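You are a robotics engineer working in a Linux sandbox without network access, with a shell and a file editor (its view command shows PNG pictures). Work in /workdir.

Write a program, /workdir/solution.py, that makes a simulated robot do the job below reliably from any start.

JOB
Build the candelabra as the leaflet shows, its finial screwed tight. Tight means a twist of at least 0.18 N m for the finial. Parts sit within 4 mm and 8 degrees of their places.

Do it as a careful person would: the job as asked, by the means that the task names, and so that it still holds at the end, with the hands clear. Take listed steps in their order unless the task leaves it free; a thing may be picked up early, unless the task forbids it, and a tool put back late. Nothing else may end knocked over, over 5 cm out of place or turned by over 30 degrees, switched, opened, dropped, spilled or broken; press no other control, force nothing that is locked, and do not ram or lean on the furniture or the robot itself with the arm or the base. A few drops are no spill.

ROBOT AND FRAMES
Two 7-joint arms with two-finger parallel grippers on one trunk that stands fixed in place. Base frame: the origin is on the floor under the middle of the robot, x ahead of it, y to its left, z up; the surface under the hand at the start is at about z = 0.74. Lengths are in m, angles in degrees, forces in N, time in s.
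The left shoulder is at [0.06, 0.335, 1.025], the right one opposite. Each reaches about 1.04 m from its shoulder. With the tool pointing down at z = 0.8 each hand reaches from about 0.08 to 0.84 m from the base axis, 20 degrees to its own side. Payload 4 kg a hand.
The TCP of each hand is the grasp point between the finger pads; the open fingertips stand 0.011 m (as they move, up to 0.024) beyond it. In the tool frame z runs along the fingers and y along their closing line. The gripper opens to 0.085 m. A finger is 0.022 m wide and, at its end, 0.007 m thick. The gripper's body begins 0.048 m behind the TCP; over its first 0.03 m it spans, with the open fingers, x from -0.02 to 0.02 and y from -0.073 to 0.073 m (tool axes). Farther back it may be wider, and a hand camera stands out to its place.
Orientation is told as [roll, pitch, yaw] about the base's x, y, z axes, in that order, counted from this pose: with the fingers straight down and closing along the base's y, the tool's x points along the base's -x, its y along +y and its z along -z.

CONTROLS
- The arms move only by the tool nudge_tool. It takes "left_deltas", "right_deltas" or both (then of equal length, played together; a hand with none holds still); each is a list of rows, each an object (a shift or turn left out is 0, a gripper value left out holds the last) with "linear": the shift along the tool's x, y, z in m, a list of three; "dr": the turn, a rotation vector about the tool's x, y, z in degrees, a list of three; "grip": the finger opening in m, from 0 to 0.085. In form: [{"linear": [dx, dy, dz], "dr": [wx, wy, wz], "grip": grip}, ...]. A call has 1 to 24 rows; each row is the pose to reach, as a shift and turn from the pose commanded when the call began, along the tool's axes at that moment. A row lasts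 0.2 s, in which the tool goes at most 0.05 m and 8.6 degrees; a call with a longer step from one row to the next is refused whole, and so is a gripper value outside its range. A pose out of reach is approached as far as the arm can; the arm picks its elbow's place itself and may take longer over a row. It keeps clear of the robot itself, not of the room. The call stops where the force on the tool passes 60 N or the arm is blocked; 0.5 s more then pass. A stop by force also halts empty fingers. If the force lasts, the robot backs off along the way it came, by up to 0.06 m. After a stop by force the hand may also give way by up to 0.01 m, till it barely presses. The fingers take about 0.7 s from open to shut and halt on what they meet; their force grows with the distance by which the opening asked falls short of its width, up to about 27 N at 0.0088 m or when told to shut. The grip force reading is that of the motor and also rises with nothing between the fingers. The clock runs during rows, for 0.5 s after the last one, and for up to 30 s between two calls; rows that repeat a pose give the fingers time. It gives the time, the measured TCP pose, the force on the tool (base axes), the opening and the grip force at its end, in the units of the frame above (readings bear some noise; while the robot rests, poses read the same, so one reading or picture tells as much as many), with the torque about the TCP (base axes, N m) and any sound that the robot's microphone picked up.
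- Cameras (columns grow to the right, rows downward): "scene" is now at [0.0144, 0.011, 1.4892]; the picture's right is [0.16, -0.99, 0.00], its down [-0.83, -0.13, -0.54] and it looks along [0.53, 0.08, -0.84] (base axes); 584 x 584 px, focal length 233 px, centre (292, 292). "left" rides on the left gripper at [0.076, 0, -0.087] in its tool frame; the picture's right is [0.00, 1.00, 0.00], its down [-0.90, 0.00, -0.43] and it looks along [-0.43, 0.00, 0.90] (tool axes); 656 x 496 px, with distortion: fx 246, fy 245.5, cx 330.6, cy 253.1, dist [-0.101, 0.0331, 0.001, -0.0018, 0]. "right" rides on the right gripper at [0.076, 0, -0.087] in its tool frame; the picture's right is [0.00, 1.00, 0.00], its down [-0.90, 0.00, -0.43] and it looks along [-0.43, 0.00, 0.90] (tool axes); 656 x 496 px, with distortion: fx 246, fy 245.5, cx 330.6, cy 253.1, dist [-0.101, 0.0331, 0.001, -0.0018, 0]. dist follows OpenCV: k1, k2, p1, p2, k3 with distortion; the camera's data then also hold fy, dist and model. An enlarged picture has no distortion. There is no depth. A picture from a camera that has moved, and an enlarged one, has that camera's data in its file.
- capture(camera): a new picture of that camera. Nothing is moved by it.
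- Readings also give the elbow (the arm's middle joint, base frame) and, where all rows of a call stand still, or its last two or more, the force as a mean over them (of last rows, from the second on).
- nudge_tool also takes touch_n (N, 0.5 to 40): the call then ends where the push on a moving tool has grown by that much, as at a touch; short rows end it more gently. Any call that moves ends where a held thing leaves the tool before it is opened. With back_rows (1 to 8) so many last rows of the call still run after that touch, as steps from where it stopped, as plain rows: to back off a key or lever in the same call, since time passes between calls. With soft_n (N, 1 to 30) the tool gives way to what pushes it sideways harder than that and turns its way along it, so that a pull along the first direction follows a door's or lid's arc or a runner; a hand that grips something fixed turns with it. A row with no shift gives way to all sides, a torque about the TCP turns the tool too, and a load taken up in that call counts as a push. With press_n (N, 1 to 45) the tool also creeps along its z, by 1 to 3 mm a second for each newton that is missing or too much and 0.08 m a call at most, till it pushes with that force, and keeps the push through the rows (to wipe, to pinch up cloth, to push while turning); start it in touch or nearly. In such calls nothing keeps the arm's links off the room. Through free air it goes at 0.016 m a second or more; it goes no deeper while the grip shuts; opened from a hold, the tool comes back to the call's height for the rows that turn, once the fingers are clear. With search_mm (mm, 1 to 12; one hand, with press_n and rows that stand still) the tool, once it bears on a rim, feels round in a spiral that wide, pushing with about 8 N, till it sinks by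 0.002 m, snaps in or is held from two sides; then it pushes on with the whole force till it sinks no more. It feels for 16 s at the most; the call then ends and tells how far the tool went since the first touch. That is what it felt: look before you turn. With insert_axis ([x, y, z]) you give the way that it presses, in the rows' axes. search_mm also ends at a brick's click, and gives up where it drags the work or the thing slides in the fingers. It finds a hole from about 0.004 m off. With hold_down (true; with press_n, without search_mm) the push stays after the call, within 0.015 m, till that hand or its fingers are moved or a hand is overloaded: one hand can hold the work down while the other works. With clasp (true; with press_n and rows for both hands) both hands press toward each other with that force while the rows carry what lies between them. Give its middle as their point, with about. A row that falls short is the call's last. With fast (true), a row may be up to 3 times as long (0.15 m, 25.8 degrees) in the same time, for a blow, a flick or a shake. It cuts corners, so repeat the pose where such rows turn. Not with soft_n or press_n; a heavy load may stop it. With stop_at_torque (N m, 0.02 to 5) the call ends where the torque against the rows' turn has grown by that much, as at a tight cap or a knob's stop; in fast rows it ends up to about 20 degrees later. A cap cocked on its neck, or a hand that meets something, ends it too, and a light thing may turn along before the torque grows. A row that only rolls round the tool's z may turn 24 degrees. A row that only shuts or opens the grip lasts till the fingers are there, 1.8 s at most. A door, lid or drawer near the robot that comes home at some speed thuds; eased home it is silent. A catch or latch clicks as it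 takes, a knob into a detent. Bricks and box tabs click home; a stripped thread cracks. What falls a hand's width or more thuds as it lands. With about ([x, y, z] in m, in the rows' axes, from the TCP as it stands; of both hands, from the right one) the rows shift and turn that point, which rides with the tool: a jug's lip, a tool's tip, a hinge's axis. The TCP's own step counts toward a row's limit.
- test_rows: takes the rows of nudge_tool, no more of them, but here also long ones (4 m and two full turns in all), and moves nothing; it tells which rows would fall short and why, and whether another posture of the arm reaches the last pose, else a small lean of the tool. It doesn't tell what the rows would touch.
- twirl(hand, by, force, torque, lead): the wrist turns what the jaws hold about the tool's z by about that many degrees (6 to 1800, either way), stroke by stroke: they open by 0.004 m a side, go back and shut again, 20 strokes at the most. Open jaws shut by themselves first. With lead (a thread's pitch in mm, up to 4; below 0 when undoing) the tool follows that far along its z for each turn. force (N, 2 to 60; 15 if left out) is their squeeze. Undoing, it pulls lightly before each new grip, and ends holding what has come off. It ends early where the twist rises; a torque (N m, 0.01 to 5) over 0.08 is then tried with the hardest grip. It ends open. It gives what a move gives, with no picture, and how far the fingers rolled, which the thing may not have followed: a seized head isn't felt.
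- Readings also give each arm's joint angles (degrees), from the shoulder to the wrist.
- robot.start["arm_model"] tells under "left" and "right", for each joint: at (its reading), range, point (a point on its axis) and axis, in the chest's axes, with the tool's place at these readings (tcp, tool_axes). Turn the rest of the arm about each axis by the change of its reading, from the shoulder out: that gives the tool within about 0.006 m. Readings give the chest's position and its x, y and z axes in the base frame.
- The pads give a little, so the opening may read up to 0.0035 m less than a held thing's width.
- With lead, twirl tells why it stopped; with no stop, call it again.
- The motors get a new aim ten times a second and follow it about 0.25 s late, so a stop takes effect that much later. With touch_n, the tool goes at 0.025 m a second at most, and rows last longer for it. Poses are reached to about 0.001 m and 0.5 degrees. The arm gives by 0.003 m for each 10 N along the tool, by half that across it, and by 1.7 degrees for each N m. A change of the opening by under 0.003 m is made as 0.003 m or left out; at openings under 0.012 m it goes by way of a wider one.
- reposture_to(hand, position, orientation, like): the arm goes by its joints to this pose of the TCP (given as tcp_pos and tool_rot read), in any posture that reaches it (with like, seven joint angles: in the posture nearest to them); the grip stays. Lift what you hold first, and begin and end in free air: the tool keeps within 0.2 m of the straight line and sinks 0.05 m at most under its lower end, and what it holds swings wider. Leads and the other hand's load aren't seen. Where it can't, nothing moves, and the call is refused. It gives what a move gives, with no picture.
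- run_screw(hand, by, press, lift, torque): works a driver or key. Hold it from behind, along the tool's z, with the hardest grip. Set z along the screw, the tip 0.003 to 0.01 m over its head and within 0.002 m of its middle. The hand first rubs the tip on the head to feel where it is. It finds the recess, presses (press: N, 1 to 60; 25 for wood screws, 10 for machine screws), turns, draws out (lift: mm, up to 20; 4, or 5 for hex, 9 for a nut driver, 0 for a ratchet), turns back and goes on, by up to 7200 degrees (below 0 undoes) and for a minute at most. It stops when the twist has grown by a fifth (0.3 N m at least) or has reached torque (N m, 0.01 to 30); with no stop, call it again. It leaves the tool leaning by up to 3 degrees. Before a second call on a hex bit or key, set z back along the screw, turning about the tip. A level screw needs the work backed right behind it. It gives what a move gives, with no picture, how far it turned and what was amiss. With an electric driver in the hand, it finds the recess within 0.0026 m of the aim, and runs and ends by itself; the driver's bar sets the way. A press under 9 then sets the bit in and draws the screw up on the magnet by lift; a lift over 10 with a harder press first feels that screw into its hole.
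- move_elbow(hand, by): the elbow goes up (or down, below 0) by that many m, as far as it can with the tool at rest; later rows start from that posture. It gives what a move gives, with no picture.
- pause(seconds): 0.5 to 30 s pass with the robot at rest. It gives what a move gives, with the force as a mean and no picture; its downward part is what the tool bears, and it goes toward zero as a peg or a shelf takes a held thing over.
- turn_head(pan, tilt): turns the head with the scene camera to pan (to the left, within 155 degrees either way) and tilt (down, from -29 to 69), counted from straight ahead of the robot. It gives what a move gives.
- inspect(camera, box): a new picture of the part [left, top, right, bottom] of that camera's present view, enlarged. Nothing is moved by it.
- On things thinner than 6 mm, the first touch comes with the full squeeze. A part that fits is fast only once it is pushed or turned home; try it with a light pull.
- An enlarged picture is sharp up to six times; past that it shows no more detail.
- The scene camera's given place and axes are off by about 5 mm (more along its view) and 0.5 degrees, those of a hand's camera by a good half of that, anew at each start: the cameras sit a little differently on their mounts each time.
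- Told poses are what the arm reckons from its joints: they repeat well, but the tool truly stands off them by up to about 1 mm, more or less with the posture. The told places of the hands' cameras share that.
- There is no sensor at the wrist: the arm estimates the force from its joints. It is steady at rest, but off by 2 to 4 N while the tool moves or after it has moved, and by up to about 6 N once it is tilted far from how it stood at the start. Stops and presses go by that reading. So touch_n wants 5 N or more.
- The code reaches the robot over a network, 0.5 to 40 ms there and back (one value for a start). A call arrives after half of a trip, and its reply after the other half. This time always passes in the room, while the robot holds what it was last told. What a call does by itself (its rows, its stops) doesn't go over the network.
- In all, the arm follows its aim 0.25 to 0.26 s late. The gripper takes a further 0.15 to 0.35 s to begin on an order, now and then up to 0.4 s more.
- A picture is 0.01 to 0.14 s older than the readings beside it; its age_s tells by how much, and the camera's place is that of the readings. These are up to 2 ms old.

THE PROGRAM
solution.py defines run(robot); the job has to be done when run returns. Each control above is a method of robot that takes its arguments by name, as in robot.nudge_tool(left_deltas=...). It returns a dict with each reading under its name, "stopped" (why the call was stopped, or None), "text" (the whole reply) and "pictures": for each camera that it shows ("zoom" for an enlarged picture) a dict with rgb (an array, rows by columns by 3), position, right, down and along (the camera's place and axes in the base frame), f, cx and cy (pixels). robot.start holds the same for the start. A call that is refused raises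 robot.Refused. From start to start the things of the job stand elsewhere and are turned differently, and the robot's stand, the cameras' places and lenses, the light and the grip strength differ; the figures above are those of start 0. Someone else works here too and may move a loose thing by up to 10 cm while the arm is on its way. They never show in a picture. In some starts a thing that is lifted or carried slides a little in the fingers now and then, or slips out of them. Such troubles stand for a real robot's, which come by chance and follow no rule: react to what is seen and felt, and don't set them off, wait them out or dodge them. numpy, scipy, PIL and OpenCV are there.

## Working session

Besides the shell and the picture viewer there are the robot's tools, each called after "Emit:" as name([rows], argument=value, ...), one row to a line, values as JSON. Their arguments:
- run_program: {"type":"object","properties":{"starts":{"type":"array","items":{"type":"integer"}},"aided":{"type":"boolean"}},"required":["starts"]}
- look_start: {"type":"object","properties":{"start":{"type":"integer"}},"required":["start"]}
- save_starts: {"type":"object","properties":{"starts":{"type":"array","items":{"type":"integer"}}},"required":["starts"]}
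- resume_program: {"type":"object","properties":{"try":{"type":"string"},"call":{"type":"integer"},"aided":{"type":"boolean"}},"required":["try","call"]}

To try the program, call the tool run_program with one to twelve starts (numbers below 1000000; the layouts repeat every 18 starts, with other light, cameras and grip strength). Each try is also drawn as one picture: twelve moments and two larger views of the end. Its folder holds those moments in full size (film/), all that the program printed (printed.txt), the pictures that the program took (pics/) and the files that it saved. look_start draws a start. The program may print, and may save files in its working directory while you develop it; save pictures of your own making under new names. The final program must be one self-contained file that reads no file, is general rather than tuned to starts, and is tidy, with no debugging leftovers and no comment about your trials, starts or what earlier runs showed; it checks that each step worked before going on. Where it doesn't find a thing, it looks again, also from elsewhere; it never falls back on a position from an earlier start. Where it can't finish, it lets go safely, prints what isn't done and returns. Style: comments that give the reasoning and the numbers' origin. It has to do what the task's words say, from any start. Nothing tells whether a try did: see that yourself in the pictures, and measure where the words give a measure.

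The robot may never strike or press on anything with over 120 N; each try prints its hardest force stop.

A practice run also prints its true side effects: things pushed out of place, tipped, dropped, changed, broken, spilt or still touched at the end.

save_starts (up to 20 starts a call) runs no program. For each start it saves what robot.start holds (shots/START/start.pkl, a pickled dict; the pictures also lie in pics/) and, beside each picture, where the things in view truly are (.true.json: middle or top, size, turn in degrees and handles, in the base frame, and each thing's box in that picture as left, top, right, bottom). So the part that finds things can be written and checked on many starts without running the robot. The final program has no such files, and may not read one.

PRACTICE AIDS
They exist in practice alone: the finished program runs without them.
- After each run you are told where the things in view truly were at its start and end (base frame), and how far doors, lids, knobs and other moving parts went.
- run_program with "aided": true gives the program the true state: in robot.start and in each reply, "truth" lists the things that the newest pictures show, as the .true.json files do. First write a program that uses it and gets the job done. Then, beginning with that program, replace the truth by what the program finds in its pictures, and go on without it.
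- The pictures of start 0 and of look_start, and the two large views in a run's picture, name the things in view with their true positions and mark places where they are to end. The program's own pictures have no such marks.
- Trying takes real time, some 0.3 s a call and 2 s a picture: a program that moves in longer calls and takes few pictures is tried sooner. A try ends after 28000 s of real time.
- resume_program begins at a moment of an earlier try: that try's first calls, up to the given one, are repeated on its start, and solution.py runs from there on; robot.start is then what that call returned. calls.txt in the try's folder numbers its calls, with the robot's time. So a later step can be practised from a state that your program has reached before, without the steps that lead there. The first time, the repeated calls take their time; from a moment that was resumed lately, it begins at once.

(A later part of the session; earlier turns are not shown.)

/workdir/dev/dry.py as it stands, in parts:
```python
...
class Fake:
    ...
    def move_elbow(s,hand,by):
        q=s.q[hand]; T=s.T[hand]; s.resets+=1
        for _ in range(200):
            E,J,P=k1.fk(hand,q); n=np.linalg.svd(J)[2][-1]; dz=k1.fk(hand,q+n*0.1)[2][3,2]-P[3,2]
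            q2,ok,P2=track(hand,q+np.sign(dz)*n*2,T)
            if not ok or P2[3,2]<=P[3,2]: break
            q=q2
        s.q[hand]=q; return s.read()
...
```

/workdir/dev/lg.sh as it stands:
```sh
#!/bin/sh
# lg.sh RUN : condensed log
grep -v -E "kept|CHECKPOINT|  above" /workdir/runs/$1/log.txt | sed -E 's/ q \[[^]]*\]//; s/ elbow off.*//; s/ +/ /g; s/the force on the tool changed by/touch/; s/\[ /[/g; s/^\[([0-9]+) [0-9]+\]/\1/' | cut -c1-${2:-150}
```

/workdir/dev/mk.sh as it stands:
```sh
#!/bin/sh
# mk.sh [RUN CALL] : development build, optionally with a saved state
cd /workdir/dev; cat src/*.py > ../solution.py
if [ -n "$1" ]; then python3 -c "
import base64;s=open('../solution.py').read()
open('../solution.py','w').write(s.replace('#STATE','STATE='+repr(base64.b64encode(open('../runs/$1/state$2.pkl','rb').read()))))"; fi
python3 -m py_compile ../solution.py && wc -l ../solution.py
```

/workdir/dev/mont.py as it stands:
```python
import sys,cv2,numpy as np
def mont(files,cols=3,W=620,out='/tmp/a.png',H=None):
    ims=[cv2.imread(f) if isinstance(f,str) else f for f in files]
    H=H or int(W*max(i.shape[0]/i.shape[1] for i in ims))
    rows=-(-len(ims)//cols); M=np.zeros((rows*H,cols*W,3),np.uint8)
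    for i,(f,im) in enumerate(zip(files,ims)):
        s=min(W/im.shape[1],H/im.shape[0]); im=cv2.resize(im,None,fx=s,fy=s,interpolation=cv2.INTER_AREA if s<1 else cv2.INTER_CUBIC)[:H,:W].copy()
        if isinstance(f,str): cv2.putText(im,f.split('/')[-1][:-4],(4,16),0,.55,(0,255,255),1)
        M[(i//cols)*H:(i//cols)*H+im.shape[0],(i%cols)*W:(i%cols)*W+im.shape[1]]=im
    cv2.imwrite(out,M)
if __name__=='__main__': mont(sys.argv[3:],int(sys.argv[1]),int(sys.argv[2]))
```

```bash
cd /workdir; sed -n 301,600p dev/src/80_job.py; cat dev/src/95_dev.py
```

```text
        best = 0, None
        for degrees in sorted(range(-180, 180, 4), key=abs) if arms else ():
            def moved(x):
                return shifted(hub.T, (x[0], x[1], 0)) @ turn(Z, degrees + x[2])

            x, quality = fit(ARM, [v for v in views for _ in arms],
                             lambda x: [inverse(v.T) @ moved(x) @ arm for v in views for arm in arms], np.array([MM, MM, 3]))
            best = max(best, (quality, moved(x)), key=lambda f: f[0])
            if quality > 0.45:
                break
        log("  turn", round(best[0], 2), arms and round(apart(best[1], hub.T)[1], 1))
        if best[0] < 0.3:
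            return self.measure(views[0], hub, QUARTER)
        move = best[1] @ inverse(hub.T)
        for thing in self.built[1:]:
            thing.T = move @ thing.T

    def insert(self, plan):
        """Lower the held part into its place, and ease it in if it catches. If that fails, lift it out again."""
        hand, thing, place = plan.hand, plan.thing, plan.place
        goal = self.nearest_turn(thing, place.T)
        up = goal[:3, 2]
        # The finial comes to rest on the start of the thread, 7.5 mm above its seat.
        home = 7.5 * MM if thing.shape is FINIAL else 0
        mouth = place.entry - home - 6 * MM  # higher than this, the part hasn't entered

        def height():
            self.check_hold(hand)
            return (thing.T - goal)[2, 3] - home

        self.lower(hand, goal, place.entry)
        for radius in (0, 1.5 * MM, 2.5 * MM, 0):
            before = height()
            if before < 1 * MM:
                break
            # Rocking about its axis frees a peg that has wedged; circling finds a hole from its rim.
            circling = radius * (before > mouth)
            swings = [shifted(turn(up, 2 * np.sin(k * np.pi / 3), thing.T[:3, 3]) @ hand.tool, circling * along(30 * k))
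                      for k in range(1, 13 if circling else 6)]
            hand.press(swings + [hand.tool] * 2, -up, 6)
            log("  ROCKED", radius, np.round((thing.T - goal)[:3, 3] * 1e3, 1))
            if 1 * MM < height() < mouth:
                # 9 N is about half of what tips the candelabra when it bears on a cup.
                hand.press([hand.tool] * int(np.clip(height() / MM, 6, 24)), -up, 9)
                log("  PRESSED", np.round((thing.T - goal)[:3, 3] * 1e3, 1))
        if height() > 2.5 * MM or np.hypot(*(thing.T - goal)[:2, 3]) > 4 * MM:
            thing.setbacks += 1
            log("  SETBACK")
            hand.move([shifted(hand.tool, up * (mouth + 0.021 - height()))], 0.008)
            return
        place.part = thing
        if thing.shape is FINIAL:
            return self.screw(hand)
        self.let_go(hand, plan.release)
        self.confirm(hand.look(cube(thing.middle, 0.7 * thing.shape.radius)), place)

    def screw(self, hand):
        """Twirl the finial down its six turns, until the twist is well over the 0.18 N m asked for."""
        hub, finial = self.places[2].part, self.places[3]
        hand.held, stopped = None, None
        for _ in range(6):
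            reply = hand.call("twirl", hand=hand.side, by=1800, force=20, torque=0.3, lead=1.25)
            log("TWIRL", reply.get("fingers rolled"), reply["stopped"], np.round(hand.tool[:3, 3], 4))
            if stopped := reply["stopped"]:
                break
        self.tight = "torque" in (stopped or "")
        self.let_go(hand, 0.044)
        view = hand.look(cube(finial.part.middle, 0.045))
        self.measure(view, hub, QUARTER)  # the finial may have dragged it round
        self.confirm(view, finial)
        if not self.tight:
            raise Trouble("the finial isn't tight")

    def screw_again(self):
        """Bring the open fingers down round a finial that stands on the rod, and screw on."""
        finial = self.places[3].part
        hand = min(self.hands, key=lambda hand: self.twirl_strain(hand, finial.middle))
        self.travel(hand, hand.hover(hand.compose(finial.middle + 0.013 * Z, -Z, 0)), 0.044)
        self.measure(hand.look(cube(finial.middle, 0.045)), self.places[2].part)
        grip = hand.compose(np.r_[self.foot.middle[:2], finial.T[2, 3] + 0.043], -Z, 0)
        hand.move([backed(grip, 0.04), grip], 0.005, touch_n=8)
        self.screw(hand)

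    # -------- checking what is built

    def sighting(self, views, place):
        """The pose at which pictures show a place's part, or None, and whether it is seated."""
        shape = place.shape
        others = skins([t for t in self.built if t is not place.part])
        goal = self.nearest_turn(place.part, place.T) if place.part else place.T
        spin = 15 if shape in (BALL, FINIAL, HUB) else 2
        T, quality = fit_pose(shape, views, goal, spread((2.5, 2.5, 1.5), (1.5, 1.5, spin)), others=others, tries=16,
                              enough=shape.good)
        for height in place.entry * np.array([0.5, 1]) if quality < 0.7 * shape.good else ():
            perched = fit_pose(shape, views, shifted(goal, Z * height), spread(4, (8, 8, spin)), others=others, tries=10,
                               enough=shape.good)
            if perched[1] - 0.1 > quality:  # a freer fit always finds a little more
                T, quality = perched[0], perched[1] - 0.1
        off = apply(T, shape.centre) - apply(goal, shape.centre)
        log("  seated", shape.name, np.round(off * 1e3, 1), round(angle(T[:3, 2], goal[:3, 2]), 1), "q", round(quality, 2), "" if place.part else "(empty)")
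        keep(views[0], [(shape, T)], "seated_" + shape.name, others)
        if quality < 0.7 * shape.good:  # at an empty place, chance edges give up to half of a good fit
            return None, False
        # A seated arm droops by 1.3 mm. A part can't be beside its seat and as low, so the height tells most.
        seated = off[2] < (2 if shape is ARM else 3) * MM and np.linalg.norm(off) < 7 * MM and angle(T[:3, 2], goal[:3, 2]) < 7
        return (goal if seated and shape is not ARM else T), seated

    def confirm(self, view, place):
        """Check a part that has just gone in. It stays on the record till an audit says otherwise."""
        T, seated = self.sighting([view], place)
        if not seated:
            raise Trouble(f"the {place.shape.name} isn't seen sitting in its place")
        place.part.T = T

    def record(self, place, T, seated):
        """Note what was seen at a place. A part that is there but askew counts as loose, and is returned in a list."""
        thing, place.part = place.part or Thing(place.shape, T), None
        self.things = self.others(thing)
        if place.shape is FINIAL and not seated:
            self.tight = False
        if T is None:
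            return []
        threaded = place.shape is FINIAL and angle(T[:3, 2], Z) < 7 and np.hypot(*(T - place.T)[:2, 3]) < 3 * MM
        thing.T, place.part = T, thing if seated or threaded else None
        self.things.append(thing)
        return [] if place.part else [thing]

    def look_down(self, point, half, distance, slant, rolls):
        """Views of a point from above and from several sides, by the nearer of the free hands."""
        hand = min(self.hands, key=lambda hand: (hand is self.holder, np.linalg.norm(point - hand.shoulder)))
        views = []
        for roll in rolls:
            self.travel(hand, self.viewpoint(hand, point, distance, roll, (slant, 0)), FULL)
            views.append(hand.look(cube(point, half)))
        return views

    def audit(self):
        """Look the candelabra over and bring the record up to date. Returns the parts that sit on it askew."""
        views = self.look_down(self.foot.T[:3, 3] + 0.17 * Z, (0.11, 0.11, 0.08), 0.27, 0.17, (-50, 50))
        self.measure(views[0], self.foot)
        if self.places[2].part:
            self.measure_turn(views)
        askew = []
        for place in self.places[:0:-1]:
            # What bears a seated part is seated itself.
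            if place.part and not any(p.part for p in self.places if p.base is place or p is place.cover):
                T, seated = self.sighting(views, place)
                if not seated:  # nothing comes off the record on one look
                    middle = apply(place.T, place.shape.centre)
                    T, seated = self.sighting(self.look_down(middle, place.shape.radius, 0.2, 0.4, (80, -80)), place)
                askew += self.record(place, T, seated)
        for place in self.places[1:]:  # a part that slipped from the fingers may have dropped into its place
            if not place.part and place.shape is self.wanted() and not askew:
                askew += self.record(place, *self.sighting(views, place))
        return askew

    # -------- the course of the work

    def prepare(self):
        self.survey()
        self.sweep()
        if FOOT in self.missing():
            raise Trouble("the foot isn't to be found")
        self.places[0].part = self.foot or self.loose(FOOT)[0]
        feet = [self.calibrate(hand) for hand in self.hands[::-1]]
        self.head_error = (np.mean(feet, axis=0) - self.foot.T[:3, 3]) * (1, 1, 0)
        for thing in self.things:
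            thing.T = shifted(thing.T, self.head_error)
        self.foot.T = pose(np.mean(feet, axis=0))
        self.table = self.table + self.head_error[:2].astype(np.float32)
        self.ready = True

    def wanted(self):
        """The shape that has to be handled next, if any."""
        if len(self.built) == 1 and min(self.twirl_strain(hand, self.foot.middle) for hand in self.hands) > 0.9:
            return FOOT
        return next((p.shape for p in self.places if not p.part or (p.shape is FINIAL and not self.tight)), None)

    def advance(self):
        """Take one part one stage further."""
        shape = self.wanted()
        for hand in self.hands:
            hand.untangle()
        if hand := self.holder:
            thing = hand.held
            plan = (thing.shape is shape and thing.setbacks < 3 and self.plan_in(thing)) or self.plan_aside(thing)
            if not plan:
                raise Trouble(f"the {thing.shape.name} can't be put anywhere")
            return self.deliver(plan)
        if self.places[3].part and not self.tight:
            return self.screw_again()
        for thing, planner in self.choices(shape):
            if plan := planner(thing):
                return (self.shift_foot if thing is self.foot else self.take)(self.grasp(plan, planner))
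        raise Trouble(f"no {shape.name} is to be found" if shape in self.missing() else f"no {shape.name} can be taken")

    def draw_back(self, hand):
        """Get a hand, and what it still holds, out from between the things."""
        if hand.held:
            hand.set_fingers(0)
            if hand.opening < 4 * MM:  # the part has fallen out
                hand.held = None
        room = Room(self.others(hand.held))
        if hand.held:
            hand.move([shifted(hand.tool, room.rise(hand.held))], 0.008)
        if room.clearance(hand, hand.tool, hand.opening) < 0.02:
            hand.move([backed(hand.tool, 0.05)], 0.01)
        hand.untangle()

    def recover(self):
        """Bring the hands clear, and find out anew where everything is."""
        for hand in self.hands:
            with contextlib.suppress(Trouble):  # as far as it gets; the next move plans from there
                self.draw_back(hand)
        view = self.head_view()
        self.find_fixtures(view)
        unseen = self.find_parts(view, self.audit())
        if (hand := self.holder) and (plan := self.plan_aside(hand.held)):
            self.deliver(plan)
        if not self.holder:
            self.sweep([thing.middle for thing in unseen])

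    def leave(self, hand):
        """Set down what a hand still holds, on a free spot or else straight below, and park the hand."""
        with contextlib.suppress(Trouble):
            if hand.held and (plan := self.plan_aside(hand.held)):
                self.deliver(plan)
        with contextlib.suppress(Trouble):
            if hand.held:
                drop = hand.held.cloud[:, 2].min() - TABLE + 2 * MM
                hand.play(steps([hand.tool, shifted(hand.tool, -drop * Z)], 3 * MM, 8), touch_n=6)
                self.let_go(hand, min(hand.opening + 0.012, FULL))
            self.travel(hand, hand.park)

    def build(self):
        """Work on until a last look finds all built, or until ten steps in a row have added nothing."""
        best = idle = 0
        troubled = done = False
        while idle < 10 and not done:
            if self.ready and not troubled and not self.holder: checkpoint(self)
            try:
                if not self.ready:
                    self.prepare()
                elif troubled:
                    self.recover()
                troubled = False
                if self.wanted():
                    self.advance()
                else:
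                    self.audit()
                    done = not self.wanted()
            except Trouble as trouble:
                print("Looking again:", trouble)
                log("TROUBLE", trouble)
                troubled = True
                self.troubles += 1
            idle += 1
            if len(self.built) > best:
                best, idle, self.troubles = len(self.built), 0, 0
        for hand in sorted(self.hands, key=lambda hand: hand is not self.holder):
            self.leave(hand)
        undone = [f"place the {p.shape.name}" for p in self.places if not p.part] + ["tighten the finial"] * (not self.tight)
        print("Not done: " + ", ".join(undone or ["the last check"]) + "." if not done else "The candelabra is built.")


def run(robot):
    Job(robot).build()


import time, pickle, traceback
LOG = open("log.txt", "w")
KEPT = [0]
CLOCK = [None]
def log(*a):
    print(f"[{CLOCK[0].hands[0].readings['time'] if CLOCK[0] else 0:.0f} {time.process_time():.0f}]", *a, file=LOG, flush=True)
def keep(view, items, name, others=None):
    if name == "before": return
    KEPT[0] += 1
    im = view.rgb[:, :, ::-1]; im = np.clip(im * max(1, 110 / im.mean()), 0, 255).astype("u1").copy()
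    for shape, T in items:
        C = inverse(view.T) @ T
        i, n, o = contour(shape, C, None if others is None else apply(inverse(view.T), others)); s = apply(C, shape.points[i]); k = view.shows(s)
        for p, oo in zip(view.project(s)[k], o[k]): cv2.circle(im, (int(p[0] * 8), int(p[1] * 8)), 6, (0, 255, 0) if oo else (255, 255, 0), -1, cv2.LINE_AA, 3)
    cv2.imwrite(f"k{KEPT[0]:03d}_{name}.jpg", im)
    d = dict(view.__dict__); d.pop("level"); d["rgb"] = view.rgb.astype("f2")
    pickle.dump((d, [(s.name, T) for s, T in items], [(t.shape.name, t.T) for t in CLOCK[0].things]), open(f"k{KEPT[0]:03d}_{name}.pkl", "wb"))
    log("    kept", KEPT[0], name)
def keep_pair(views, guess, T, hand):
    truth = min((t for t in TRUTH[0] if "candle arm" in t["name"]), key=lambda t: np.linalg.norm(t["centre"] - apply(T, ARM.centre)), default=None)
    keep(views[0], [(ARM, T), (ARM, guess)], "pairA"); keep(views[1], [(ARM, T)], "pairB")
    if truth:
        pickle.dump((truth, hand.grip.fine), open(f"k{KEPT[0]:03d}_truth.pkl", "wb"))
        log("    truth", np.round((apply(T, ARM.centre) - truth["centre"]) * 1e3, 1), round(angle(T[:3, 2], Z), 1), truth["tilt"])
TRUTH = [[]]
def posture_text(hand):
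    T = hand.tool
    return f"q {hand.readings[hand.side + '_joint angles']} roll {hand.roll(T):.0f} elbow off {np.round(hand.readings[hand.side + '_elbow'] - hand.links(T[:3, 3], T[:3, 2])[1], 2)}"
_init = Bench.__init__
def _hooked(self, robot):
    _init(self, robot); CLOCK[0] = self
Bench.__init__ = _hooked
class Counter:
    def __init__(s, r): s.r, s.n, s.start, s.Refused = r, 0, r.start, r.Refused
    def __getattr__(s, name):
        def f(**k):
            s.n += 1
            r = getattr(s.r, name)(**k)
            if name == "inspect" and r.get("truth"): TRUTH[0] = r["truth"] + (TRUTH[0] if k["camera"] == "scene" else [])
            return r
        return f
def checkpoint(job):
    n = job.robot.n
    st = dict(things=[(t.shape.name, t.T) for t in job.things], places=[job.things.index(p.part) if p.part else None for p in job.places],
              table=job.table, head=job.head_error, corr=[h.correction for h in job.hands], readings={k: v for k, v in job.hands[0].readings.items() if k.startswith(("left", "right", "time"))}, n=n)
    pickle.dump(st, open(f"state{n}.pkl", "wb")); log("CHECKPOINT", n)
STATE = None
#STATE
if STATE:
    def _prepare(job):
        import base64
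        st = pickle.loads(base64.b64decode(STATE)); S = {s.name: s for s in KIT}
        job.things = [Thing(S[n], T) for n, T in st["things"]]
        for p, i in zip(job.places, st["places"]): p.part = None if i is None else job.things[i]
        if job.places[2].part:
            job.foot.T = pose(np.r_[job.foot.T[:2, 3], TABLE]); H = job.places[2].part; H.T = pose(np.r_[H.T[:2, 3], .85], rot(Z, heading(H.T[:3, 0])))
        job.tight = bool(job.places[3].part); job.ready = True
        job.table, job.head_error = st["table"], st["head"]
        for h, c in zip(job.hands, st["corr"]): h.correction = c
    Job.prepare = _prepare
_run = run
def run(robot):
    robot = Counter(robot)
    if STATE:
        import base64
        st = pickle.loads(base64.b64decode(STATE)); robot.start = dict(robot.start, **st["readings"]); robot.n = st["n"]
    try: _run(robot)
    except Exception:
        log(traceback.format_exc()); print(traceback.format_exc()[-400:])
```

```bash
cd /workdir; dev/mk.sh; ls runs | tail -12; cat dev/tools.py
```

```text
2102 ../solution.py
020_start27
020_start30
020_start31
021_start22
021_start28
021_start29
021_start32
021_start33
021_start34
021_start35
021_start36
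022_start35
import glob,os,sys,pickle,json,time,numpy as np,cv2
HERE=os.path.dirname(os.path.abspath(__file__))
def source(upto='99'): return ''.join(open(f).read() for f in sorted(glob.glob(HERE+'/src/*.py')) if os.path.basename(f)[:2]<=upto)
def log(*a): print(*a)
def keep(*a): pass
def checkpoint(*a): pass
def keep_pair(*a): pass
def posture_text(h): return ""
exec(compile(source('90'),'src','exec'))
from mont import mont
def load(run): return pickle.load(open(f'{HERE}/../runs/{run}/pics.pkl','rb'))
def overlay(view,items,scale=1,im=None,others=None):
    if im is None:
        im=view.rgb[:,:,::-1]; im=np.clip(im*max(1,110/im.mean()),0,255).astype('u1'); im=cv2.resize(im,None,fx=scale,fy=scale,interpolation=cv2.INTER_CUBIC)
    for shape,T in items:
        C=inverse(view.T)@T
        i,n,o=contour(shape,C,None if others is None else apply(inverse(view.T),others)); s=apply(C,shape.points[i]); k=view.shows(s)
        for p,oo in zip((view.project(s)[k]+.5)*scale-.5,o[k]): cv2.circle(im,(int(p[0]*8),int(p[1]*8)),6,(0,255,0) if oo else (255,255,0),-1,cv2.LINE_AA,3)
    return im
def show(T,shape=None):
    p=T[:3,3] if shape is None else apply(T,shape.centre)
    return f'{np.round(p*1000,1)} yaw {heading(T[:3,0]):.1f} tilt {angle(T[:3,2],Z):.1f}'
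SH={s.name:s for s in KIT}
def kept(path):
    d,items,things=pickle.load(open(path,'rb')); v=View.__new__(View); v.__dict__.update(d); v.rgb=v.rgb.astype('f4'); v.boxes=d.get('boxes',finger_boxes(d['opening']) if d.get('opening') is not None else ()); v.level=cv2.GaussianBlur(v.rgb,(0,0),3)+8
    return v,[(SH[n],T) for n,T in items],[Thing(SH[n],T) for n,T in things]
```

Emit:
run_program(starts=[35,37,38,39], aided=true)

```text
start 35: the program ran to its end; ended at 829 s after 456 calls; force stops 0; side effects: none; picture: runs/023_start35/film.png
truly, at the start (base frame, m): candelabra foot middle [0.498, 0.071, 0.814], turned -93.0 degrees; crystal ball middle [0.71, 0.11, 0.765], turned 24.0 degrees; arm hub middle [0.424, 0.196, 0.753], turned -84.0 degrees; candle arm middle [0.643, -0.091, 0.768], turned 91.0 degrees; drip dish middle [0.323, 0.276, 0.749], turned 171.0 degrees; taper candle middle [0.459, 0.407, 0.81], turned -92.0 degrees; candle arm middle [0.35, -0.239, 0.777], turned 25.0 degrees; drip dish middle [0.581, 0.293, 0.749], turned -63.0 degrees; taper candle middle [0.517, 0.405, 0.81], turned -92.0 degrees; candle arm middle [0.531, -0.087, 0.768], turned 0.0 degrees; drip dish middle [0.338, 0.39, 0.749], turned -83.0 degrees; taper candle middle [0.575, 0.402, 0.81], turned -92.0 degrees; candle arm middle [0.379, -0.036, 0.768], turned -91.0 degrees; drip dish middle [0.7, 0.232, 0.749], turned 179.0 degrees; taper candle middle [0.633, 0.4, 0.81], turned -92.0 degrees; finial middle [0.606, 0.197, 0.753], turned 174.0 degrees
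truly, at the end (base frame, m): candelabra foot middle [0.498, 0.071, 0.814], turned -93.0 degrees; crystal ball middle [0.499, 0.071, 0.825], turned 15.0 degrees; arm hub middle [0.499, 0.071, 0.863], turned -81.0 degrees; candle arm middle [0.428, 0.059, 0.885], turned -171.0 degrees; drip dish middle [0.609, 0.089, 0.898], turned 159.0 degrees; taper candle middle [0.517, -0.041, 0.958], turned -142.0 degrees; candle arm middle [0.569, 0.082, 0.885], turned 9.0 degrees; drip dish middle [0.481, 0.18, 0.898], turned -75.0 degrees; taper candle middle [0.61, 0.089, 0.958], turned -124.0 degrees; candle arm middle [0.487, 0.141, 0.885], turned 99.0 degrees; drip dish middle [0.517, -0.04, 0.898], turned -142.0 degrees; taper candle middle [0.482, 0.182, 0.958], turned -112.0 degrees; candle arm middle [0.51, 0.0, 0.885], turned -81.0 degrees; drip dish middle [0.389, 0.054, 0.898], turned 146.0 degrees; taper candle middle [0.387, 0.053, 0.958], turned -134.0 degrees; finial middle [0.498, 0.071, 0.906], turned 81.0 degrees
The candelabra is built.

start 37: the program ran to its end; ended at 793 s after 448 calls; force stops 0; side effects: none; picture: runs/023_start37/film.png
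truly, at the start (base frame, m): candelabra foot middle [0.572, 0.076, 0.814], turned 13.0 degrees; crystal ball middle [0.345, 0.173, 0.765], turned -180.0 degrees; arm hub middle [0.481, 0.26, 0.753], turned 87.0 degrees; candle arm middle [0.301, -0.204, 0.768], turned 135.0 degrees; drip dish middle [0.331, 0.246, 0.749], turned 180.0 degrees; taper candle middle [0.495, 0.421, 0.81], turned -76.0 degrees; candle arm middle [0.481, -0.225, 0.756], turned -43.0 degrees; drip dish middle [0.343, 0.36, 0.749], turned -66.0 degrees; taper candle middle [0.551, 0.434, 0.81], turned -76.0 degrees; candle arm middle [0.389, -0.04, 0.768], turned -172.0 degrees; drip dish middle [0.6, 0.589, 0.749], turned -139.0 degrees; taper candle middle [0.607, 0.448, 0.81], turned -76.0 degrees; candle arm middle [0.449, 0.085, 0.768], turned 98.0 degrees; drip dish middle [0.73, 0.214, 0.749], turned -85.0 degrees; taper candle middle [0.664, 0.462, 0.81], turned -76.0 degrees; finial middle [0.715, 0.067, 0.753], turned -78.0 degrees
truly, at the end (base frame, m): candelabra foot middle [0.572, 0.076, 0.814], turned 13.0 degrees; crystal ball middle [0.572, 0.076, 0.825], turned -135.0 degrees; arm hub middle [0.572, 0.077, 0.863], turned 31.0 degrees; candle arm middle [0.633, 0.113, 0.885], turned 31.0 degrees; drip dish middle [0.476, 0.02, 0.898], turned -168.0 degrees; taper candle middle [0.474, 0.019, 0.958], turned -124.0 degrees; candle arm middle [0.608, 0.015, 0.885], turned -59.0 degrees; drip dish middle [0.629, -0.019, 0.898], turned -44.0 degrees; taper candle middle [0.515, 0.174, 0.958], turned -107.0 degrees; candle arm middle [0.51, 0.04, 0.885], turned -149.0 degrees; drip dish middle [0.668, 0.134, 0.898], turned 180.0 degrees; taper candle middle [0.629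, -0.02, 0.958], turned -119.0 degrees; candle arm middle [0.535, 0.138, 0.885], turned 121.0 degrees; drip dish middle [0.516, 0.173, 0.898], turned -93.0 degrees; taper candle middle [0.668, 0.135, 0.958], turned -90.0 degrees; finial middle [0.572, 0.076, 0.906], turned -141.0 degrees
The candelabra is built.

start 38: the program ran to its end; ended at 200 s after 171 calls; force stops 0; side effects: none; picture: runs/023_start38/film.png
truly, at the start (base frame, m): candelabra foot middle [0.518, -0.009, 0.814], turned 17.0 degrees; crystal ball middle [0.592, 0.165, 0.765], turned 147.0 degrees; arm hub middle [0.841, -0.104, 0.753], turned -170.0 degrees; candle arm middle [0.499, -0.326, 0.778], turned -99.0 degrees; drip dish middle [0.466, 0.15, 0.749], turned -13.0 degrees; taper candle middle [0.487, 0.305, 0.81], turned -88.0 degrees; candle arm middle [0.561, -0.336, 0.778], turned -99.0 degrees; drip dish middle [0.739, 0.391, 0.749], turned 88.0 degrees; taper candle middle [0.545, 0.307, 0.81], turned -88.0 degrees; candle arm middle [0.662, -0.404, 0.774], turned 73.0 degrees; drip dish middle [0.732, 0.021, 0.749], turned -12.0 degrees; taper candle middle [0.603, 0.31, 0.81], turned -88.0 degrees; candle arm middle [0.624, -0.155, 0.768], turned 7.0 degrees; drip dish middle [0.858, 0.115, 0.749], turned -174.0 degrees; taper candle middle [0.661, 0.312, 0.81], turned -88.0 degrees; finial middle [0.66, -0.08, 0.753], turned 91.0 degrees
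truly, at the end (base frame, m): candelabra foot middle [0.518, -0.009, 0.814], turned 17.0 degrees; crystal ball middle [0.592, 0.165, 0.765], turned 147.0 degrees; arm hub middle [0.841, -0.104, 0.753], turned -170.0 degrees; candle arm middle [0.499, -0.326, 0.778], turned -99.0 degrees; drip dish middle [0.466, 0.15, 0.749], turned -13.0 degrees; taper candle middle [0.487, 0.305, 0.81], turned -88.0 degrees; candle arm middle [0.561, -0.336, 0.778], turned -99.0 degrees; drip dish middle [0.739, 0.391, 0.749], turned 88.0 degrees; taper candle middle [0.545, 0.307, 0.81], turned -88.0 degrees; candle arm middle [0.662, -0.404, 0.774], turned 73.0 degrees; drip dish middle [0.732, 0.021, 0.749], turned -12.0 degrees; taper candle middle [0.603, 0.31, 0.81], turned -88.0 degrees; candle arm middle [0.624, -0.155, 0.768], turned 7.0 degrees; drip dish middle [0.858, 0.115, 0.749], turned -174.0 degrees; taper candle middle [0.661, 0.312, 0.81], turned -88.0 degrees; finial middle [0.66, -0.08, 0.753], turned 91.0 degrees
Looking again: no free way for the right hand
Looking again: no free way for the right hand
Looking again: no free way for the right hand
Looking again: no free way for the right hand
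Looking again: no free way for the right hand
Looking again: no free way for the right hand
Looking again: no free way for the right hand
Looking again: no free way for the right hand
Looking again: no free way for the right hand
Looking again: no free way for the right hand
Looking again: no free way for the right hand
Not done: place the ball, place the hub, place the finial, place the arm, place the arm, place the arm, place the arm, place the dish, place the dish, place the dish, place the dish, place the candle, place the candle, place the candle, place the candle, tighten the finial.

start 39: the program ran to its end; ended at 798 s after 465 calls; force stops 0; side effects: none; picture: runs/023_start39/film.png
truly, at the start (base frame, m): candelabra foot middle [0.452, 0.0, 0.814], turned -90.0 degrees; crystal ball middle [0.447, 0.234, 0.765], turned 168.0 degrees; arm hub middle [0.447, 0.131, 0.753], turned -59.0 degrees; candle arm middle [0.273, -0.189, 0.768], turned -104.0 degrees; drip dish middle [0.423, 0.491, 0.749], turned -106.0 degrees; taper candle middle [0.443, 0.328, 0.81], turned -84.0 degrees; candle arm middle [0.588, -0.278, 0.768], turned -110.0 degrees; drip dish middle [0.633, 0.053, 0.749], turned -119.0 degrees; taper candle middle [0.501, 0.334, 0.81], turned -84.0 degrees; candle arm middle [0.289, -0.017, 0.768], turned -16.0 degrees; drip dish middle [0.618, 0.454, 0.749], turned 165.0 degrees; taper candle middle [0.559, 0.34, 0.81], turned -84.0 degrees; candle arm middle [0.612, -0.025, 0.768], turned -177.0 degrees; drip dish middle [0.582, 0.247, 0.749], turned 86.0 degrees; taper candle middle [0.616, 0.345, 0.81], turned -84.0 degrees; finial middle [0.359, 0.225, 0.753], turned 131.0 degrees
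truly, at the end (base frame, m): candelabra foot middle [0.452, 0.0, 0.814], turned -90.0 degrees; crystal ball middle [0.452, 0.0, 0.825], turned -180.0 degrees; arm hub middle [0.452, 0.0, 0.863], turned -45.0 degrees; candle arm middle [0.401, -0.05, 0.885], turned -135.0 degrees; drip dish middle [0.531, -0.08, 0.898], turned -156.0 degrees; taper candle middle [0.533, 0.079, 0.958], turned -113.0 degrees; candle arm middle [0.503, 0.05, 0.885], turned 45.0 degrees; drip dish middle [0.531, 0.077, 0.898], turned -122.0 degrees; taper candle middle [0.373, 0.08, 0.958], turned -122.0 degrees; candle arm middle [0.502, -0.051, 0.885], turned -45.0 degrees; drip dish middle [0.374, 0.078, 0.898], turned 125.0 degrees; taper candle middle [0.372, -0.079, 0.958], turned -132.0 degrees; candle arm middle [0.402, 0.051, 0.885], turned 135.0 degrees; drip dish middle [0.372, -0.079, 0.898], turned 40.0 degrees; taper candle middle [0.531, -0.08, 0.958], turned -139.0 degrees; finial middle [0.452, 0.0, 0.906], turned -168.0 degrees
The candelabra is built.
```

```bash
cd /workdir; dev/lg.sh 023_start38 200 | head -60; ls runs/023_start38
```

```text
17 found leaflet [([0.906, -0.364, 0.871], 0.24)]
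17 found rack [([0.578, -0.321, 0.754], 0.31)]
17 found block [([0.562, 0.313, 0.756], 0.43)]
17 found foot [([0.507, -0.002, 0.814], 0.28)]
17 found candle [([0.474, 0.309, 0.811], 0.53), ([0.532, 0.311, 0.81], 0.52), ([0.589, 0.314, 0.809], 0.51), ([0.646, 0.316, 0.808], 0.5)]
17 found hub [([0.818, -0.094, 0.753], 0.35)]
17 found dish [([0.454, 0.156, 0.749], 0.66), ([0.837, 0.121, 0.749], 0.65), ([0.714, 0.029, 0.749], 0.58), ([0.722, 0.395, 0.749], 0.56)]
17 found arm [([0.643, -0.387, 0.775], 0.45), ([0.551, -0.326, 0.769], 0.44), ([0.491, -0.316, 0.77], 0.43), ([0.606, -0.144, 0.77], 0.38)]
17 found finial [([0.643, -0.072, 0.753], 0.43)]
17 found ball [([0.578, 0.17, 0.765], 0.19)]
17 why right 12 (row 10: joint 1 at its end ; short by 0.033 m and 6.0 degrees; another posture of the ar
17 why right 12 (row 10: joint 1 at its end ; short by 0.076 m and 14.0 degrees; another posture of the a
17 why right 12 (row 9: joint 1 at its end ; short by 0.02 m and 4.0 degrees; another posture of the arm 
17 why right 12 (row 9: joint 1 at its end ; short by 0.067 m and 14.0 degrees; another posture of the ar
17 why right 13 (row 9: joint 1 at its end ; short by 0.037 m and 7.0 degrees; another posture of the arm
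17 why right 13 (row 9: joint 1, 6 at its end ; short by 0.054 m and 11.0 degrees; another posture of the
17 why right 13 (row 9: joint 1, 6 at its end ; short by 0.066 m and 14.0 degrees; another posture of the
17 why right 14 (row 9: joint 1, 6 at its end ; short by 0.011 m and 2.0 degrees; another posture of the 
17 TROUBLE no free way for the right hand
37 found leaflet [([0.906, -0.364, 0.871], 0.24)]
37 found rack [([0.578, -0.321, 0.754], 0.32)]
37 found block [([0.562, 0.313, 0.756], 0.43)]
37 foot still? [0.3 -0.1 -0.4] 0.46
37 found candle [([0.475, 0.309, 0.811], 0.53), ([0.532, 0.311, 0.81], 0.52), ([0.589, 0.314, 0.809], 0.51), ([0.646, 0.316, 0.808], 0.5)]
37 found hub [([0.818, -0.094, 0.753], 0.36)]
37 found dish [([0.454, 0.156, 0.749], 0.67), ([0.837, 0.121, 0.749], 0.65), ([0.714, 0.029, 0.749], 0.6), ([0.722, 0.395, 0.749], 0.56)]
37 found arm [([0.491, -0.316, 0.77], 0.44), ([0.643, -0.386, 0.775], 0.44), ([0.551, -0.326, 0.769], 0.44), ([0.606, -0.145, 0.77], 0.39)]
37 found finial [([0.643, -0.072, 0.753], 0.43)]
37 found ball [([0.577, 0.17, 0.765], 0.23)]
37 why right 12 (row 10: joint 1 at its end ; short by 0.032 m and 6.0 degrees; another posture of the ar
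37 why right 12 (row 10: joint 1 at its end ; short by 0.075 m and 14.0 degrees; another posture of the a
37 why right 12 (row 9: joint 1 at its end ; short by 0.02 m and 4.0 degrees; another posture of the arm 
37 why right 12 (row 9: joint 1 at its end ; short by 0.067 m and 14.0 degrees; another posture of the ar
37 why right 13 (row 9: joint 1 at its end ; short by 0.036 m and 7.0 degrees; another posture of the arm
37 why right 13 (row 9: joint 1, 6 at its end ; short by 0.054 m and 12.0 degrees; another posture of the
37 why right 13 (row 9: joint 1, 6 at its end ; short by 0.066 m and 14.0 degrees; another posture of the
37 why right 14 (row 9: joint 1, 6 at its end ; short by 0.011 m and 2.0 degrees; another posture of the 
37 TROUBLE no free way for the right hand
54 found leaflet [([0.905, -0.364, 0.872], 0.24)]
54 found rack [([0.578, -0.321, 0.754], 0.3)]
54 found block [([0.562, 0.313, 0.756], 0.43)]
54 foot still? [0.3 -0.1 -0.4] 0.45
54 found candle [([0.475, 0.309, 0.811], 0.53), ([0.532, 0.311, 0.81], 0.52), ([0.589, 0.314, 0.809], 0.51), ([0.646, 0.316, 0.808], 0.5)]
54 found hub [([0.818, -0.094, 0.753], 0.36)]
54 found dish [([0.454, 0.156, 0.749], 0.66), ([0.837, 0.121, 0.749], 0.65), ([0.714, 0.029, 0.749], 0.59), ([0.722, 0.395, 0.749], 0.55)]
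54 found arm [([0.643, -0.387, 0.775], 0.45), ([0.491, -0.316, 0.77], 0.44), ([0.551, -0.326, 0.769], 0.44), ([0.606, -0.145, 0.77], 0.39)]
54 found finial [([0.643, -0.072, 0.753], 0.45)]
54 found ball [([0.577, 0.17, 0.765], 0.24)]
54 why right 12 (row 10: joint 1 at its end ; short by 0.036 m and 7.0 degrees; another posture of the ar
54 why right 12 (row 10: joint 1 at its end ; short by 0.075 m and 14.0 degrees; another posture of the a
54 why right 12 (row 9: joint 1 at its end ; short by 0.02 m and 4.0 degrees; another posture of the arm 
54 why right 12 (row 9: joint 1 at its end ; short by 0.067 m and 14.0 degrees; another posture of the ar
54 why right 13 (row 9: joint 1 at its end ; short by 0.036 m and 7.0 degrees; another posture of the arm
54 why right 13 (row 9: joint 1, 6 at its end ; short by 0.054 m and 12.0 degrees; another posture of the
54 why right 13 (row 9: joint 1, 6 at its end ; short by 0.066 m and 14.0 degrees; another posture of the
54 why right 14 (row 9: joint 1, 6 at its end ; short by 0.011 m and 2.0 degrees; another posture of the 
54 TROUBLE no free way for the right hand
69 found leaflet [([0.906, -0.365, 0.871], 0.23)]
69 found rack [([0.578, -0.321, 0.754], 0.3)]
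69 found block [([0.562, 0.313, 0.756], 0.43)]
calls.txt
film
film.png
k001_head.jpg
k001_head.pkl
k002_head.jpg
k002_head.pkl
k003_head.jpg
k003_head.pkl
k004_head.jpg
k004_head.pkl
k005_head.jpg
k005_head.pkl
k006_head.jpg
k006_head.pkl
k007_head.jpg
k007_head.pkl
k008_head.jpg
k008_head.pkl
k009_head.jpg
k009_head.pkl
k010_head.jpg
k010_head.pkl
k011_head.jpg
k011_head.pkl
log.txt
pics
printed.txt
solution.py
```

```bash
cd /workdir; for s in 35 37 39; do echo == $s; dev/lg.sh 023_start$s 170 | grep -E "TROUBLE|SETBACK|SLID|UNTANGLE|why|miss|in hand arm|truth|locate arm"; done
```

```text
== 35
203 why left 14 (row 4: joint 6 at its end ; short by 0.073 m and 2.0 degrees; another posture of the arm
445 locate arm [1.3 -2.5 -3.8] at [0.5326 -0.0872 0.7657] tilt 2.5 q 0.52 merit 0.44
460 in hand arm [-0.5 -1.4 2.5] 1.6 q 0.54 [5.8 -0.8 -5. ]
460 truth [0.8 2.4 -5.3] 1.5 1
492 locate arm [-1.9 -0.4 -3.3] at [0.3794 -0.0369 0.7657] tilt 1.8 q 0.62 merit 0.53
503 in hand arm [1. -0. -0.6] 3.2 q 0.57 [7.9 2.8 -6.8]
503 truth [-0.2 -2.4 -2.1] 3.2 4
521 locate arm [-0.4 -2.9 -2.9] at [0.6426 -0.0902 0.7661] tilt 1.3 q 0.65 merit 0.54
534 in hand arm [-0.7 -1.1 -1.7] 2.0 q 0.66 [6. -0.9 -2.7]
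534 truth [-2.1 -0.2 -1.7] 2.2 2
567 locate arm [-5.7 -0.6 2.6] at [0.3511 -0.2392 0.7745] tilt 1.2 q 0.57 merit 0.49
581 in hand arm [1.4 -0.2 -0.8] 3.0 q 0.57 [-0.5 1.2 -0.7]
581 truth [3.7 -0.4 -2.5] 2.9 4
== 37
380 locate arm [0.5 0.2 -2.7] at [0.4488 0.0858 0.7662] tilt 2.5 q 0.57 merit 0.46
391 in hand arm [-0.9 -0.1 0.6] 0.9 q 0.58 [5.1 0.1 -3.2]
391 truth [-0.5 1.4 -1.5] 1.3 0
409 locate arm [-0. -1.8 -2.9] at [0.3879 -0.0403 0.7662] tilt 2.2 q 0.59 merit 0.46
420 in hand arm [-0.3 0.4 -0.4] 0.5 q 0.55 [3.1 1.9 -1. ]
420 truth [-2.2 -1.3 -1.4] 0.6 1
441 locate arm [1.3 -2. -3.1] at [0.4806 -0.2241 0.7542] tilt 76.8 q 0.61 merit 0.5
456 in hand arm [2.2 1.1 -0.4] 1.3 q 0.53 [0.6 -0.1 -2.8]
456 truth [-0.5 1.3 -0.2] 1.3 1
478 locate arm [-0. -3.8 -2.9] at [0.2999 -0.2038 0.7662] tilt 3.1 q 0.56 merit 0.38
492 in hand arm [-2.1 -0.5 0.6] 1.0 q 0.59 [0.6 0.2 -0.3]
492 truth [1.9 0.1 -1.9] 0.8 0
516 locate arm [-0.8 -1.3 -1.9] at [0.5499 -0.3613 0.766 ] tilt 2.0 q 0.62 merit 0.51
529 in hand arm [0.2 0.7 2. ] 1.7 q 0.55 [4.9 1.8 -2.2]
529 truth [0.9 -1.6 -5.1] 1.6 1
== 39
380 locate arm [2. -0.4 -3.7] at [0.6128 -0.0248 0.7661] tilt 2.0 q 0.63 merit 0.49
392 in hand arm [-1. -0.6 -1. ] 1.2 q 0.6 [0.8 -0.6 0.5]
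392 truth [0.6 1.2 -1.4] 1.3 1
417 locate arm [0.3 0.3 -3.3] at [0.2893 -0.0181 0.7661] tilt 2.0 q 0.58 merit 0.49
430 in hand arm [-2.3 -0.5 0.5] 0.3 q 0.63 [2.2 2.4 1.3]
430 truth [1.4 -2.6 -1.6] 0.5 1
447 locate arm [-2.5 -1.1 -2.3] at [0.2726 -0.1916 0.7667] tilt 2.5 q 0.61 merit 0.47
458 in hand arm [-1.1 0.7 -0. ] 0.6 q 0.63 [3. 2.6 2. ]
458 truth [-1.9 -2.6 -1.2] 0.5 1
471 locate arm [-3.6 -3.1 -3.4] at [0.5867 -0.2807 0.7659] tilt 2.4 q 0.62 merit 0.5
482 in hand arm [-0. -0.4 -0.7] 0.1 q 0.59 [6.5 2.1 -3. ]
482 truth [-0.1 -2.2 -1.2] 2.5 3
492 locate arm [-0. 2.1 0.5] at [0.6099 -0.1784 0.7682] tilt 2.1 q 0.62 merit 0.47
508 in hand arm [-2.3 0. 0.8] 0.6 q 0.64 [1.7 3. 1. ]
508 truth [-1.6 -1.8 -1.8] 2.4 2
526 locate arm [2.2 1.6 -1.6] at [0.6425 0.1515 0.7659] tilt 2.5 q 0.58 merit 0.44
541 in hand arm [-1.9 -1.1 -0.7] 0.5 q 0.59 [0.6 0.3 0. ]
541 truth [2.9 1. -1.5] 0.5 1
```

```bash
cd /workdir; head -20 runs/023_start38/calls.txt | cut -c1-400; dev/lg.sh 021_start22 250 | head -30 | tail -18; grep -m3 " q \[" runs/023_start39/log.txt | cut -c1-200; ls runs/023_start38/pics | head; grep -c . runs/023_start38/printed.txt
```

```text
1 0.0 s capture
2 0.1 s capture
3 5.5 s nudge_tool
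4 8.7 s nudge_tool
5 13.4 s nudge_tool
6 16.1 s nudge_tool
7 17.1 s turn_head
8 17.1 s inspect
9 17.2 s inspect
10 17.2 s inspect
11 17.2 s inspect
12 17.2 s inspect
13 17.2 s inspect
14 35.2 s test_rows
15 35.3 s test_rows
16 35.4 s test_rows
17 35.5 s test_rows
18 35.6 s test_rows
19 35.7 s test_rows
20 35.8 s test_rows
91 plan foot left tilt 30 30 roll 84 95 open 0.026 0.026 cost 1.44 to [0.62 -0.03 0.74] False rise 0.008
95 locate foot [-1.1 -0.5 -0.2] at [0.6964 -0.0102 0.8138] tilt 0.0 q 0.82 merit 0.59
95 plan foot left tilt 30 30 roll 78 86 open 0.026 0.026 cost 1.4 to [0.636 -0.045 0.74 ] False rise 0.008
101 gripped 0.0079 roll 78
110 base foot [-0.2 0.4 -0. ] 0.0 at [0.6352 -0.0447 0.74 ] q 0.61
110 plan ball left tilt 30 30 roll 37 92 open 0.067 0.067 cost 1.04 to [0.635 -0.045 0.8 ] True rise 0.008
116 locate ball [-2.2 1. 0.2] at [0.4122 0.1213 0.7651] tilt 0.2 q 0.51 merit 0.24
116 plan ball left tilt 30 30 roll 37 92 open 0.067 0.067 cost 0.89 to [0.635 -0.045 0.8 ] True rise 0.008
123 gripped 0.048 roll 37
130 in hand ball [-0.4 -0.6 1.2] 0.2 q 0.5
130 base foot [-0.1 0.6 -0. ] 0.0 at [0.6352 -0.0441 0.74 ] q 0.79
135 lowered [0.4 -0.4 84.2] touch [1.9, 0.2, -1.8] roll 98
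137 ROCKED 0 [0.4 -0.3 67.7]
142 PRESSED [0.1 -0.6 5. ]
144 ROCKED 0.0015 [0.6 -0.4 -0.5]
148 correcting [-0. 0.4 -4.1] 0.5
150 seated ball [0.7 -0.1 -0.6] 0.1 q 0.78 
156 plan hub right tilt 0 0 roll 18 -18 open 0.078 0.078 cost 0.74 to [0.635 -0.044 0.85 ] True rise 0.024
[98 26]   gripped 0.0479 q [10.4, 54.3, 2.7, 83.2, -8.3, 72.5, -6.2] roll 11 elbow off [-0.   -0.02  0.  ]
[114 27]   lowered [-0.3 -0.2 -0.5] None [3.0, 0.4, 3.7] q [27.5, 56.5, 0.1, 64.3, -20.5, 83.5, -35.5] roll 38 elbow off [-0. -0.  0.]
[128 29]   gripped 0.059 q [28.7, 40.4, 2.8, 108.4, -3.9, 31.4, -24.5] roll 33 elbow off [-0.01 -0.02  0.  ]
000_left.json
000_left.png
000_right.json
000_right.png
000_scene.json
000_scene.png
001_left.json
001_left.png
002_right.json
002_right.png
12
```

View /workdir/runs/023_start38/film.png

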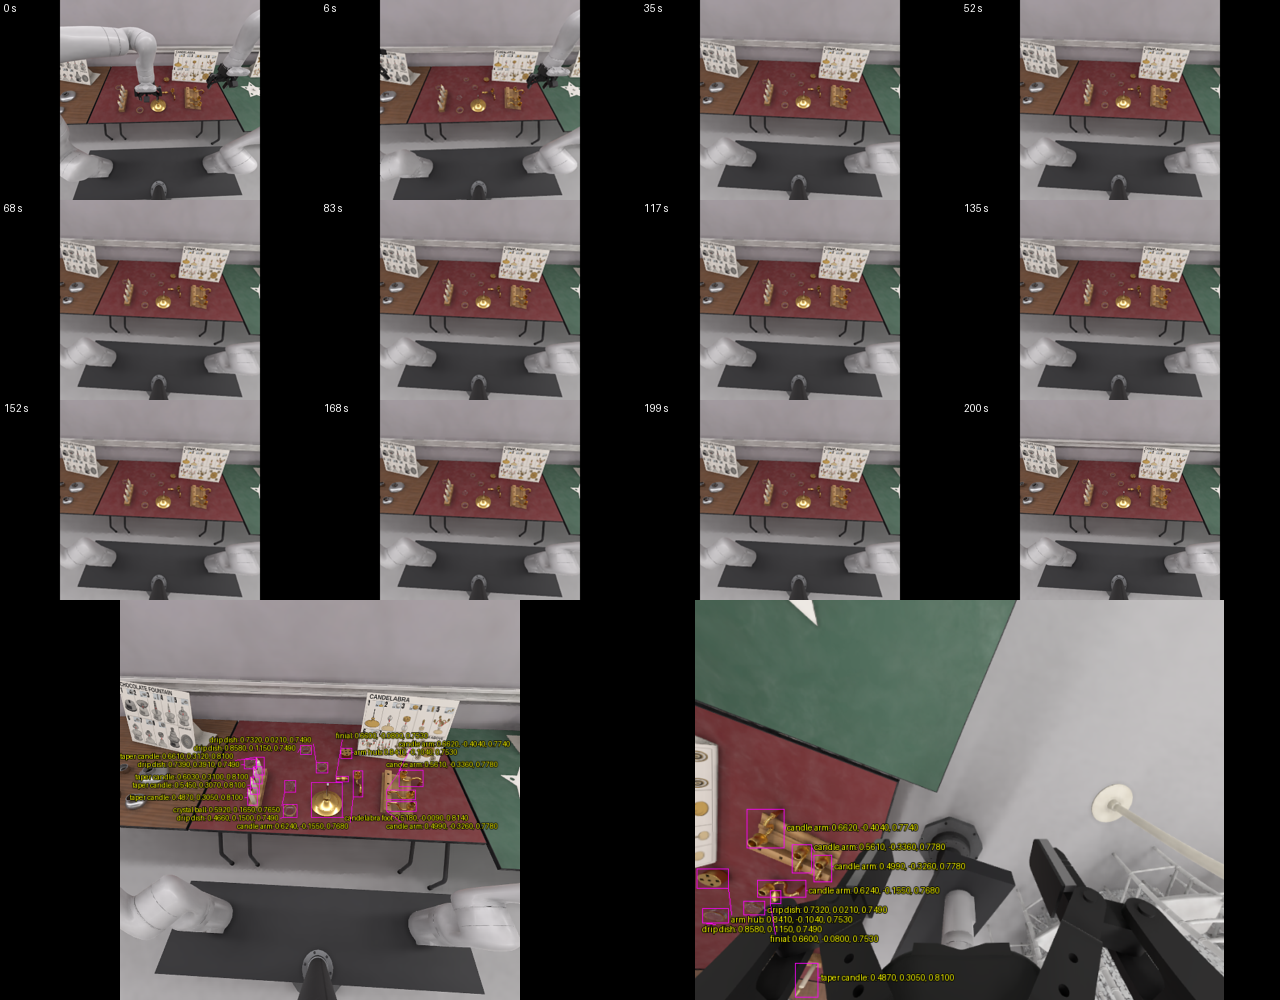

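```bash
cd /workdir; cat > solution.py <<'E'
def run(robot):
    for s in ("left","right"):
        print(s, robot.start[s+"_joint angles"], robot.start[s+"_elbow"], robot.start[s+"_tcp_pos"], robot.start[s+"_tool_rot"])
    r=robot.move_elbow(hand="right",by=0.3); print(r["right_joint angles"], r["right_elbow"], r["stopped"])
E
```

```text
(no output)
```

Emit:
resume_program(try="023_start38", call=7)

```text
start 38: the program ran to its end; ended at 18 s after 1 calls; force stops 0; side effects: none; picture: runs/024_start38/film.png
truly, at the start (base frame, m): candelabra foot middle [0.518, -0.009, 0.814], turned 17.0 degrees; crystal ball middle [0.592, 0.165, 0.765], turned 147.0 degrees; arm hub middle [0.841, -0.104, 0.753], turned -170.0 degrees; candle arm middle [0.499, -0.326, 0.778], turned -99.0 degrees; drip dish middle [0.466, 0.15, 0.749], turned -13.0 degrees; taper candle middle [0.487, 0.305, 0.81], turned -88.0 degrees; candle arm middle [0.561, -0.336, 0.778], turned -99.0 degrees; drip dish middle [0.739, 0.391, 0.749], turned 88.0 degrees; taper candle middle [0.545, 0.307, 0.81], turned -88.0 degrees; candle arm middle [0.662, -0.404, 0.774], turned 73.0 degrees; drip dish middle [0.732, 0.021, 0.749], turned -12.0 degrees; taper candle middle [0.603, 0.31, 0.81], turned -88.0 degrees; candle arm middle [0.624, -0.155, 0.768], turned 7.0 degrees; drip dish middle [0.858, 0.115, 0.749], turned -174.0 degrees; taper candle middle [0.661, 0.312, 0.81], turned -88.0 degrees; finial middle [0.66, -0.08, 0.753], turned 91.0 degrees
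truly, at the end (base frame, m): candelabra foot middle [0.518, -0.009, 0.814], turned 17.0 degrees; crystal ball middle [0.592, 0.165, 0.765], turned 147.0 degrees; arm hub middle [0.841, -0.104, 0.753], turned -170.0 degrees; candle arm middle [0.499, -0.326, 0.778], turned -99.0 degrees; drip dish middle [0.466, 0.15, 0.749], turned -13.0 degrees; taper candle middle [0.487, 0.305, 0.81], turned -88.0 degrees; candle arm middle [0.561, -0.336, 0.778], turned -99.0 degrees; drip dish middle [0.739, 0.391, 0.749], turned 88.0 degrees; taper candle middle [0.545, 0.307, 0.81], turned -88.0 degrees; candle arm middle [0.662, -0.404, 0.774], turned 73.0 degrees; drip dish middle [0.732, 0.021, 0.749], turned -12.0 degrees; taper candle middle [0.603, 0.31, 0.81], turned -88.0 degrees; candle arm middle [0.624, -0.155, 0.768], turned 7.0 degrees; drip dish middle [0.858, 0.115, 0.749], turned -174.0 degrees; taper candle middle [0.661, 0.312, 0.81], turned -88.0 degrees; finial middle [0.66, -0.08, 0.753], turned 91.0 degrees
left [-48.1, 29.5, 39.5, 58.4, -18.4, 97.6, 14.1] [0.1959, 0.4921, 1.3891] [0.2495, 0.7989, 1.119] [-0.1, 0.0, -112.9]
right [91.4, -29.7, 144.6, 58.1, 16.8, 96.5, -8.1] [0.0819, -0.535, 1.3919] [0.2495, -0.7995, 1.1207] [0.0, 0.2, 113.1]
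[99.4, -27.9, 160.8, 57.5, 8.9, 95.7, -2.4] [0.1089, -0.5201, 1.3982] None
```

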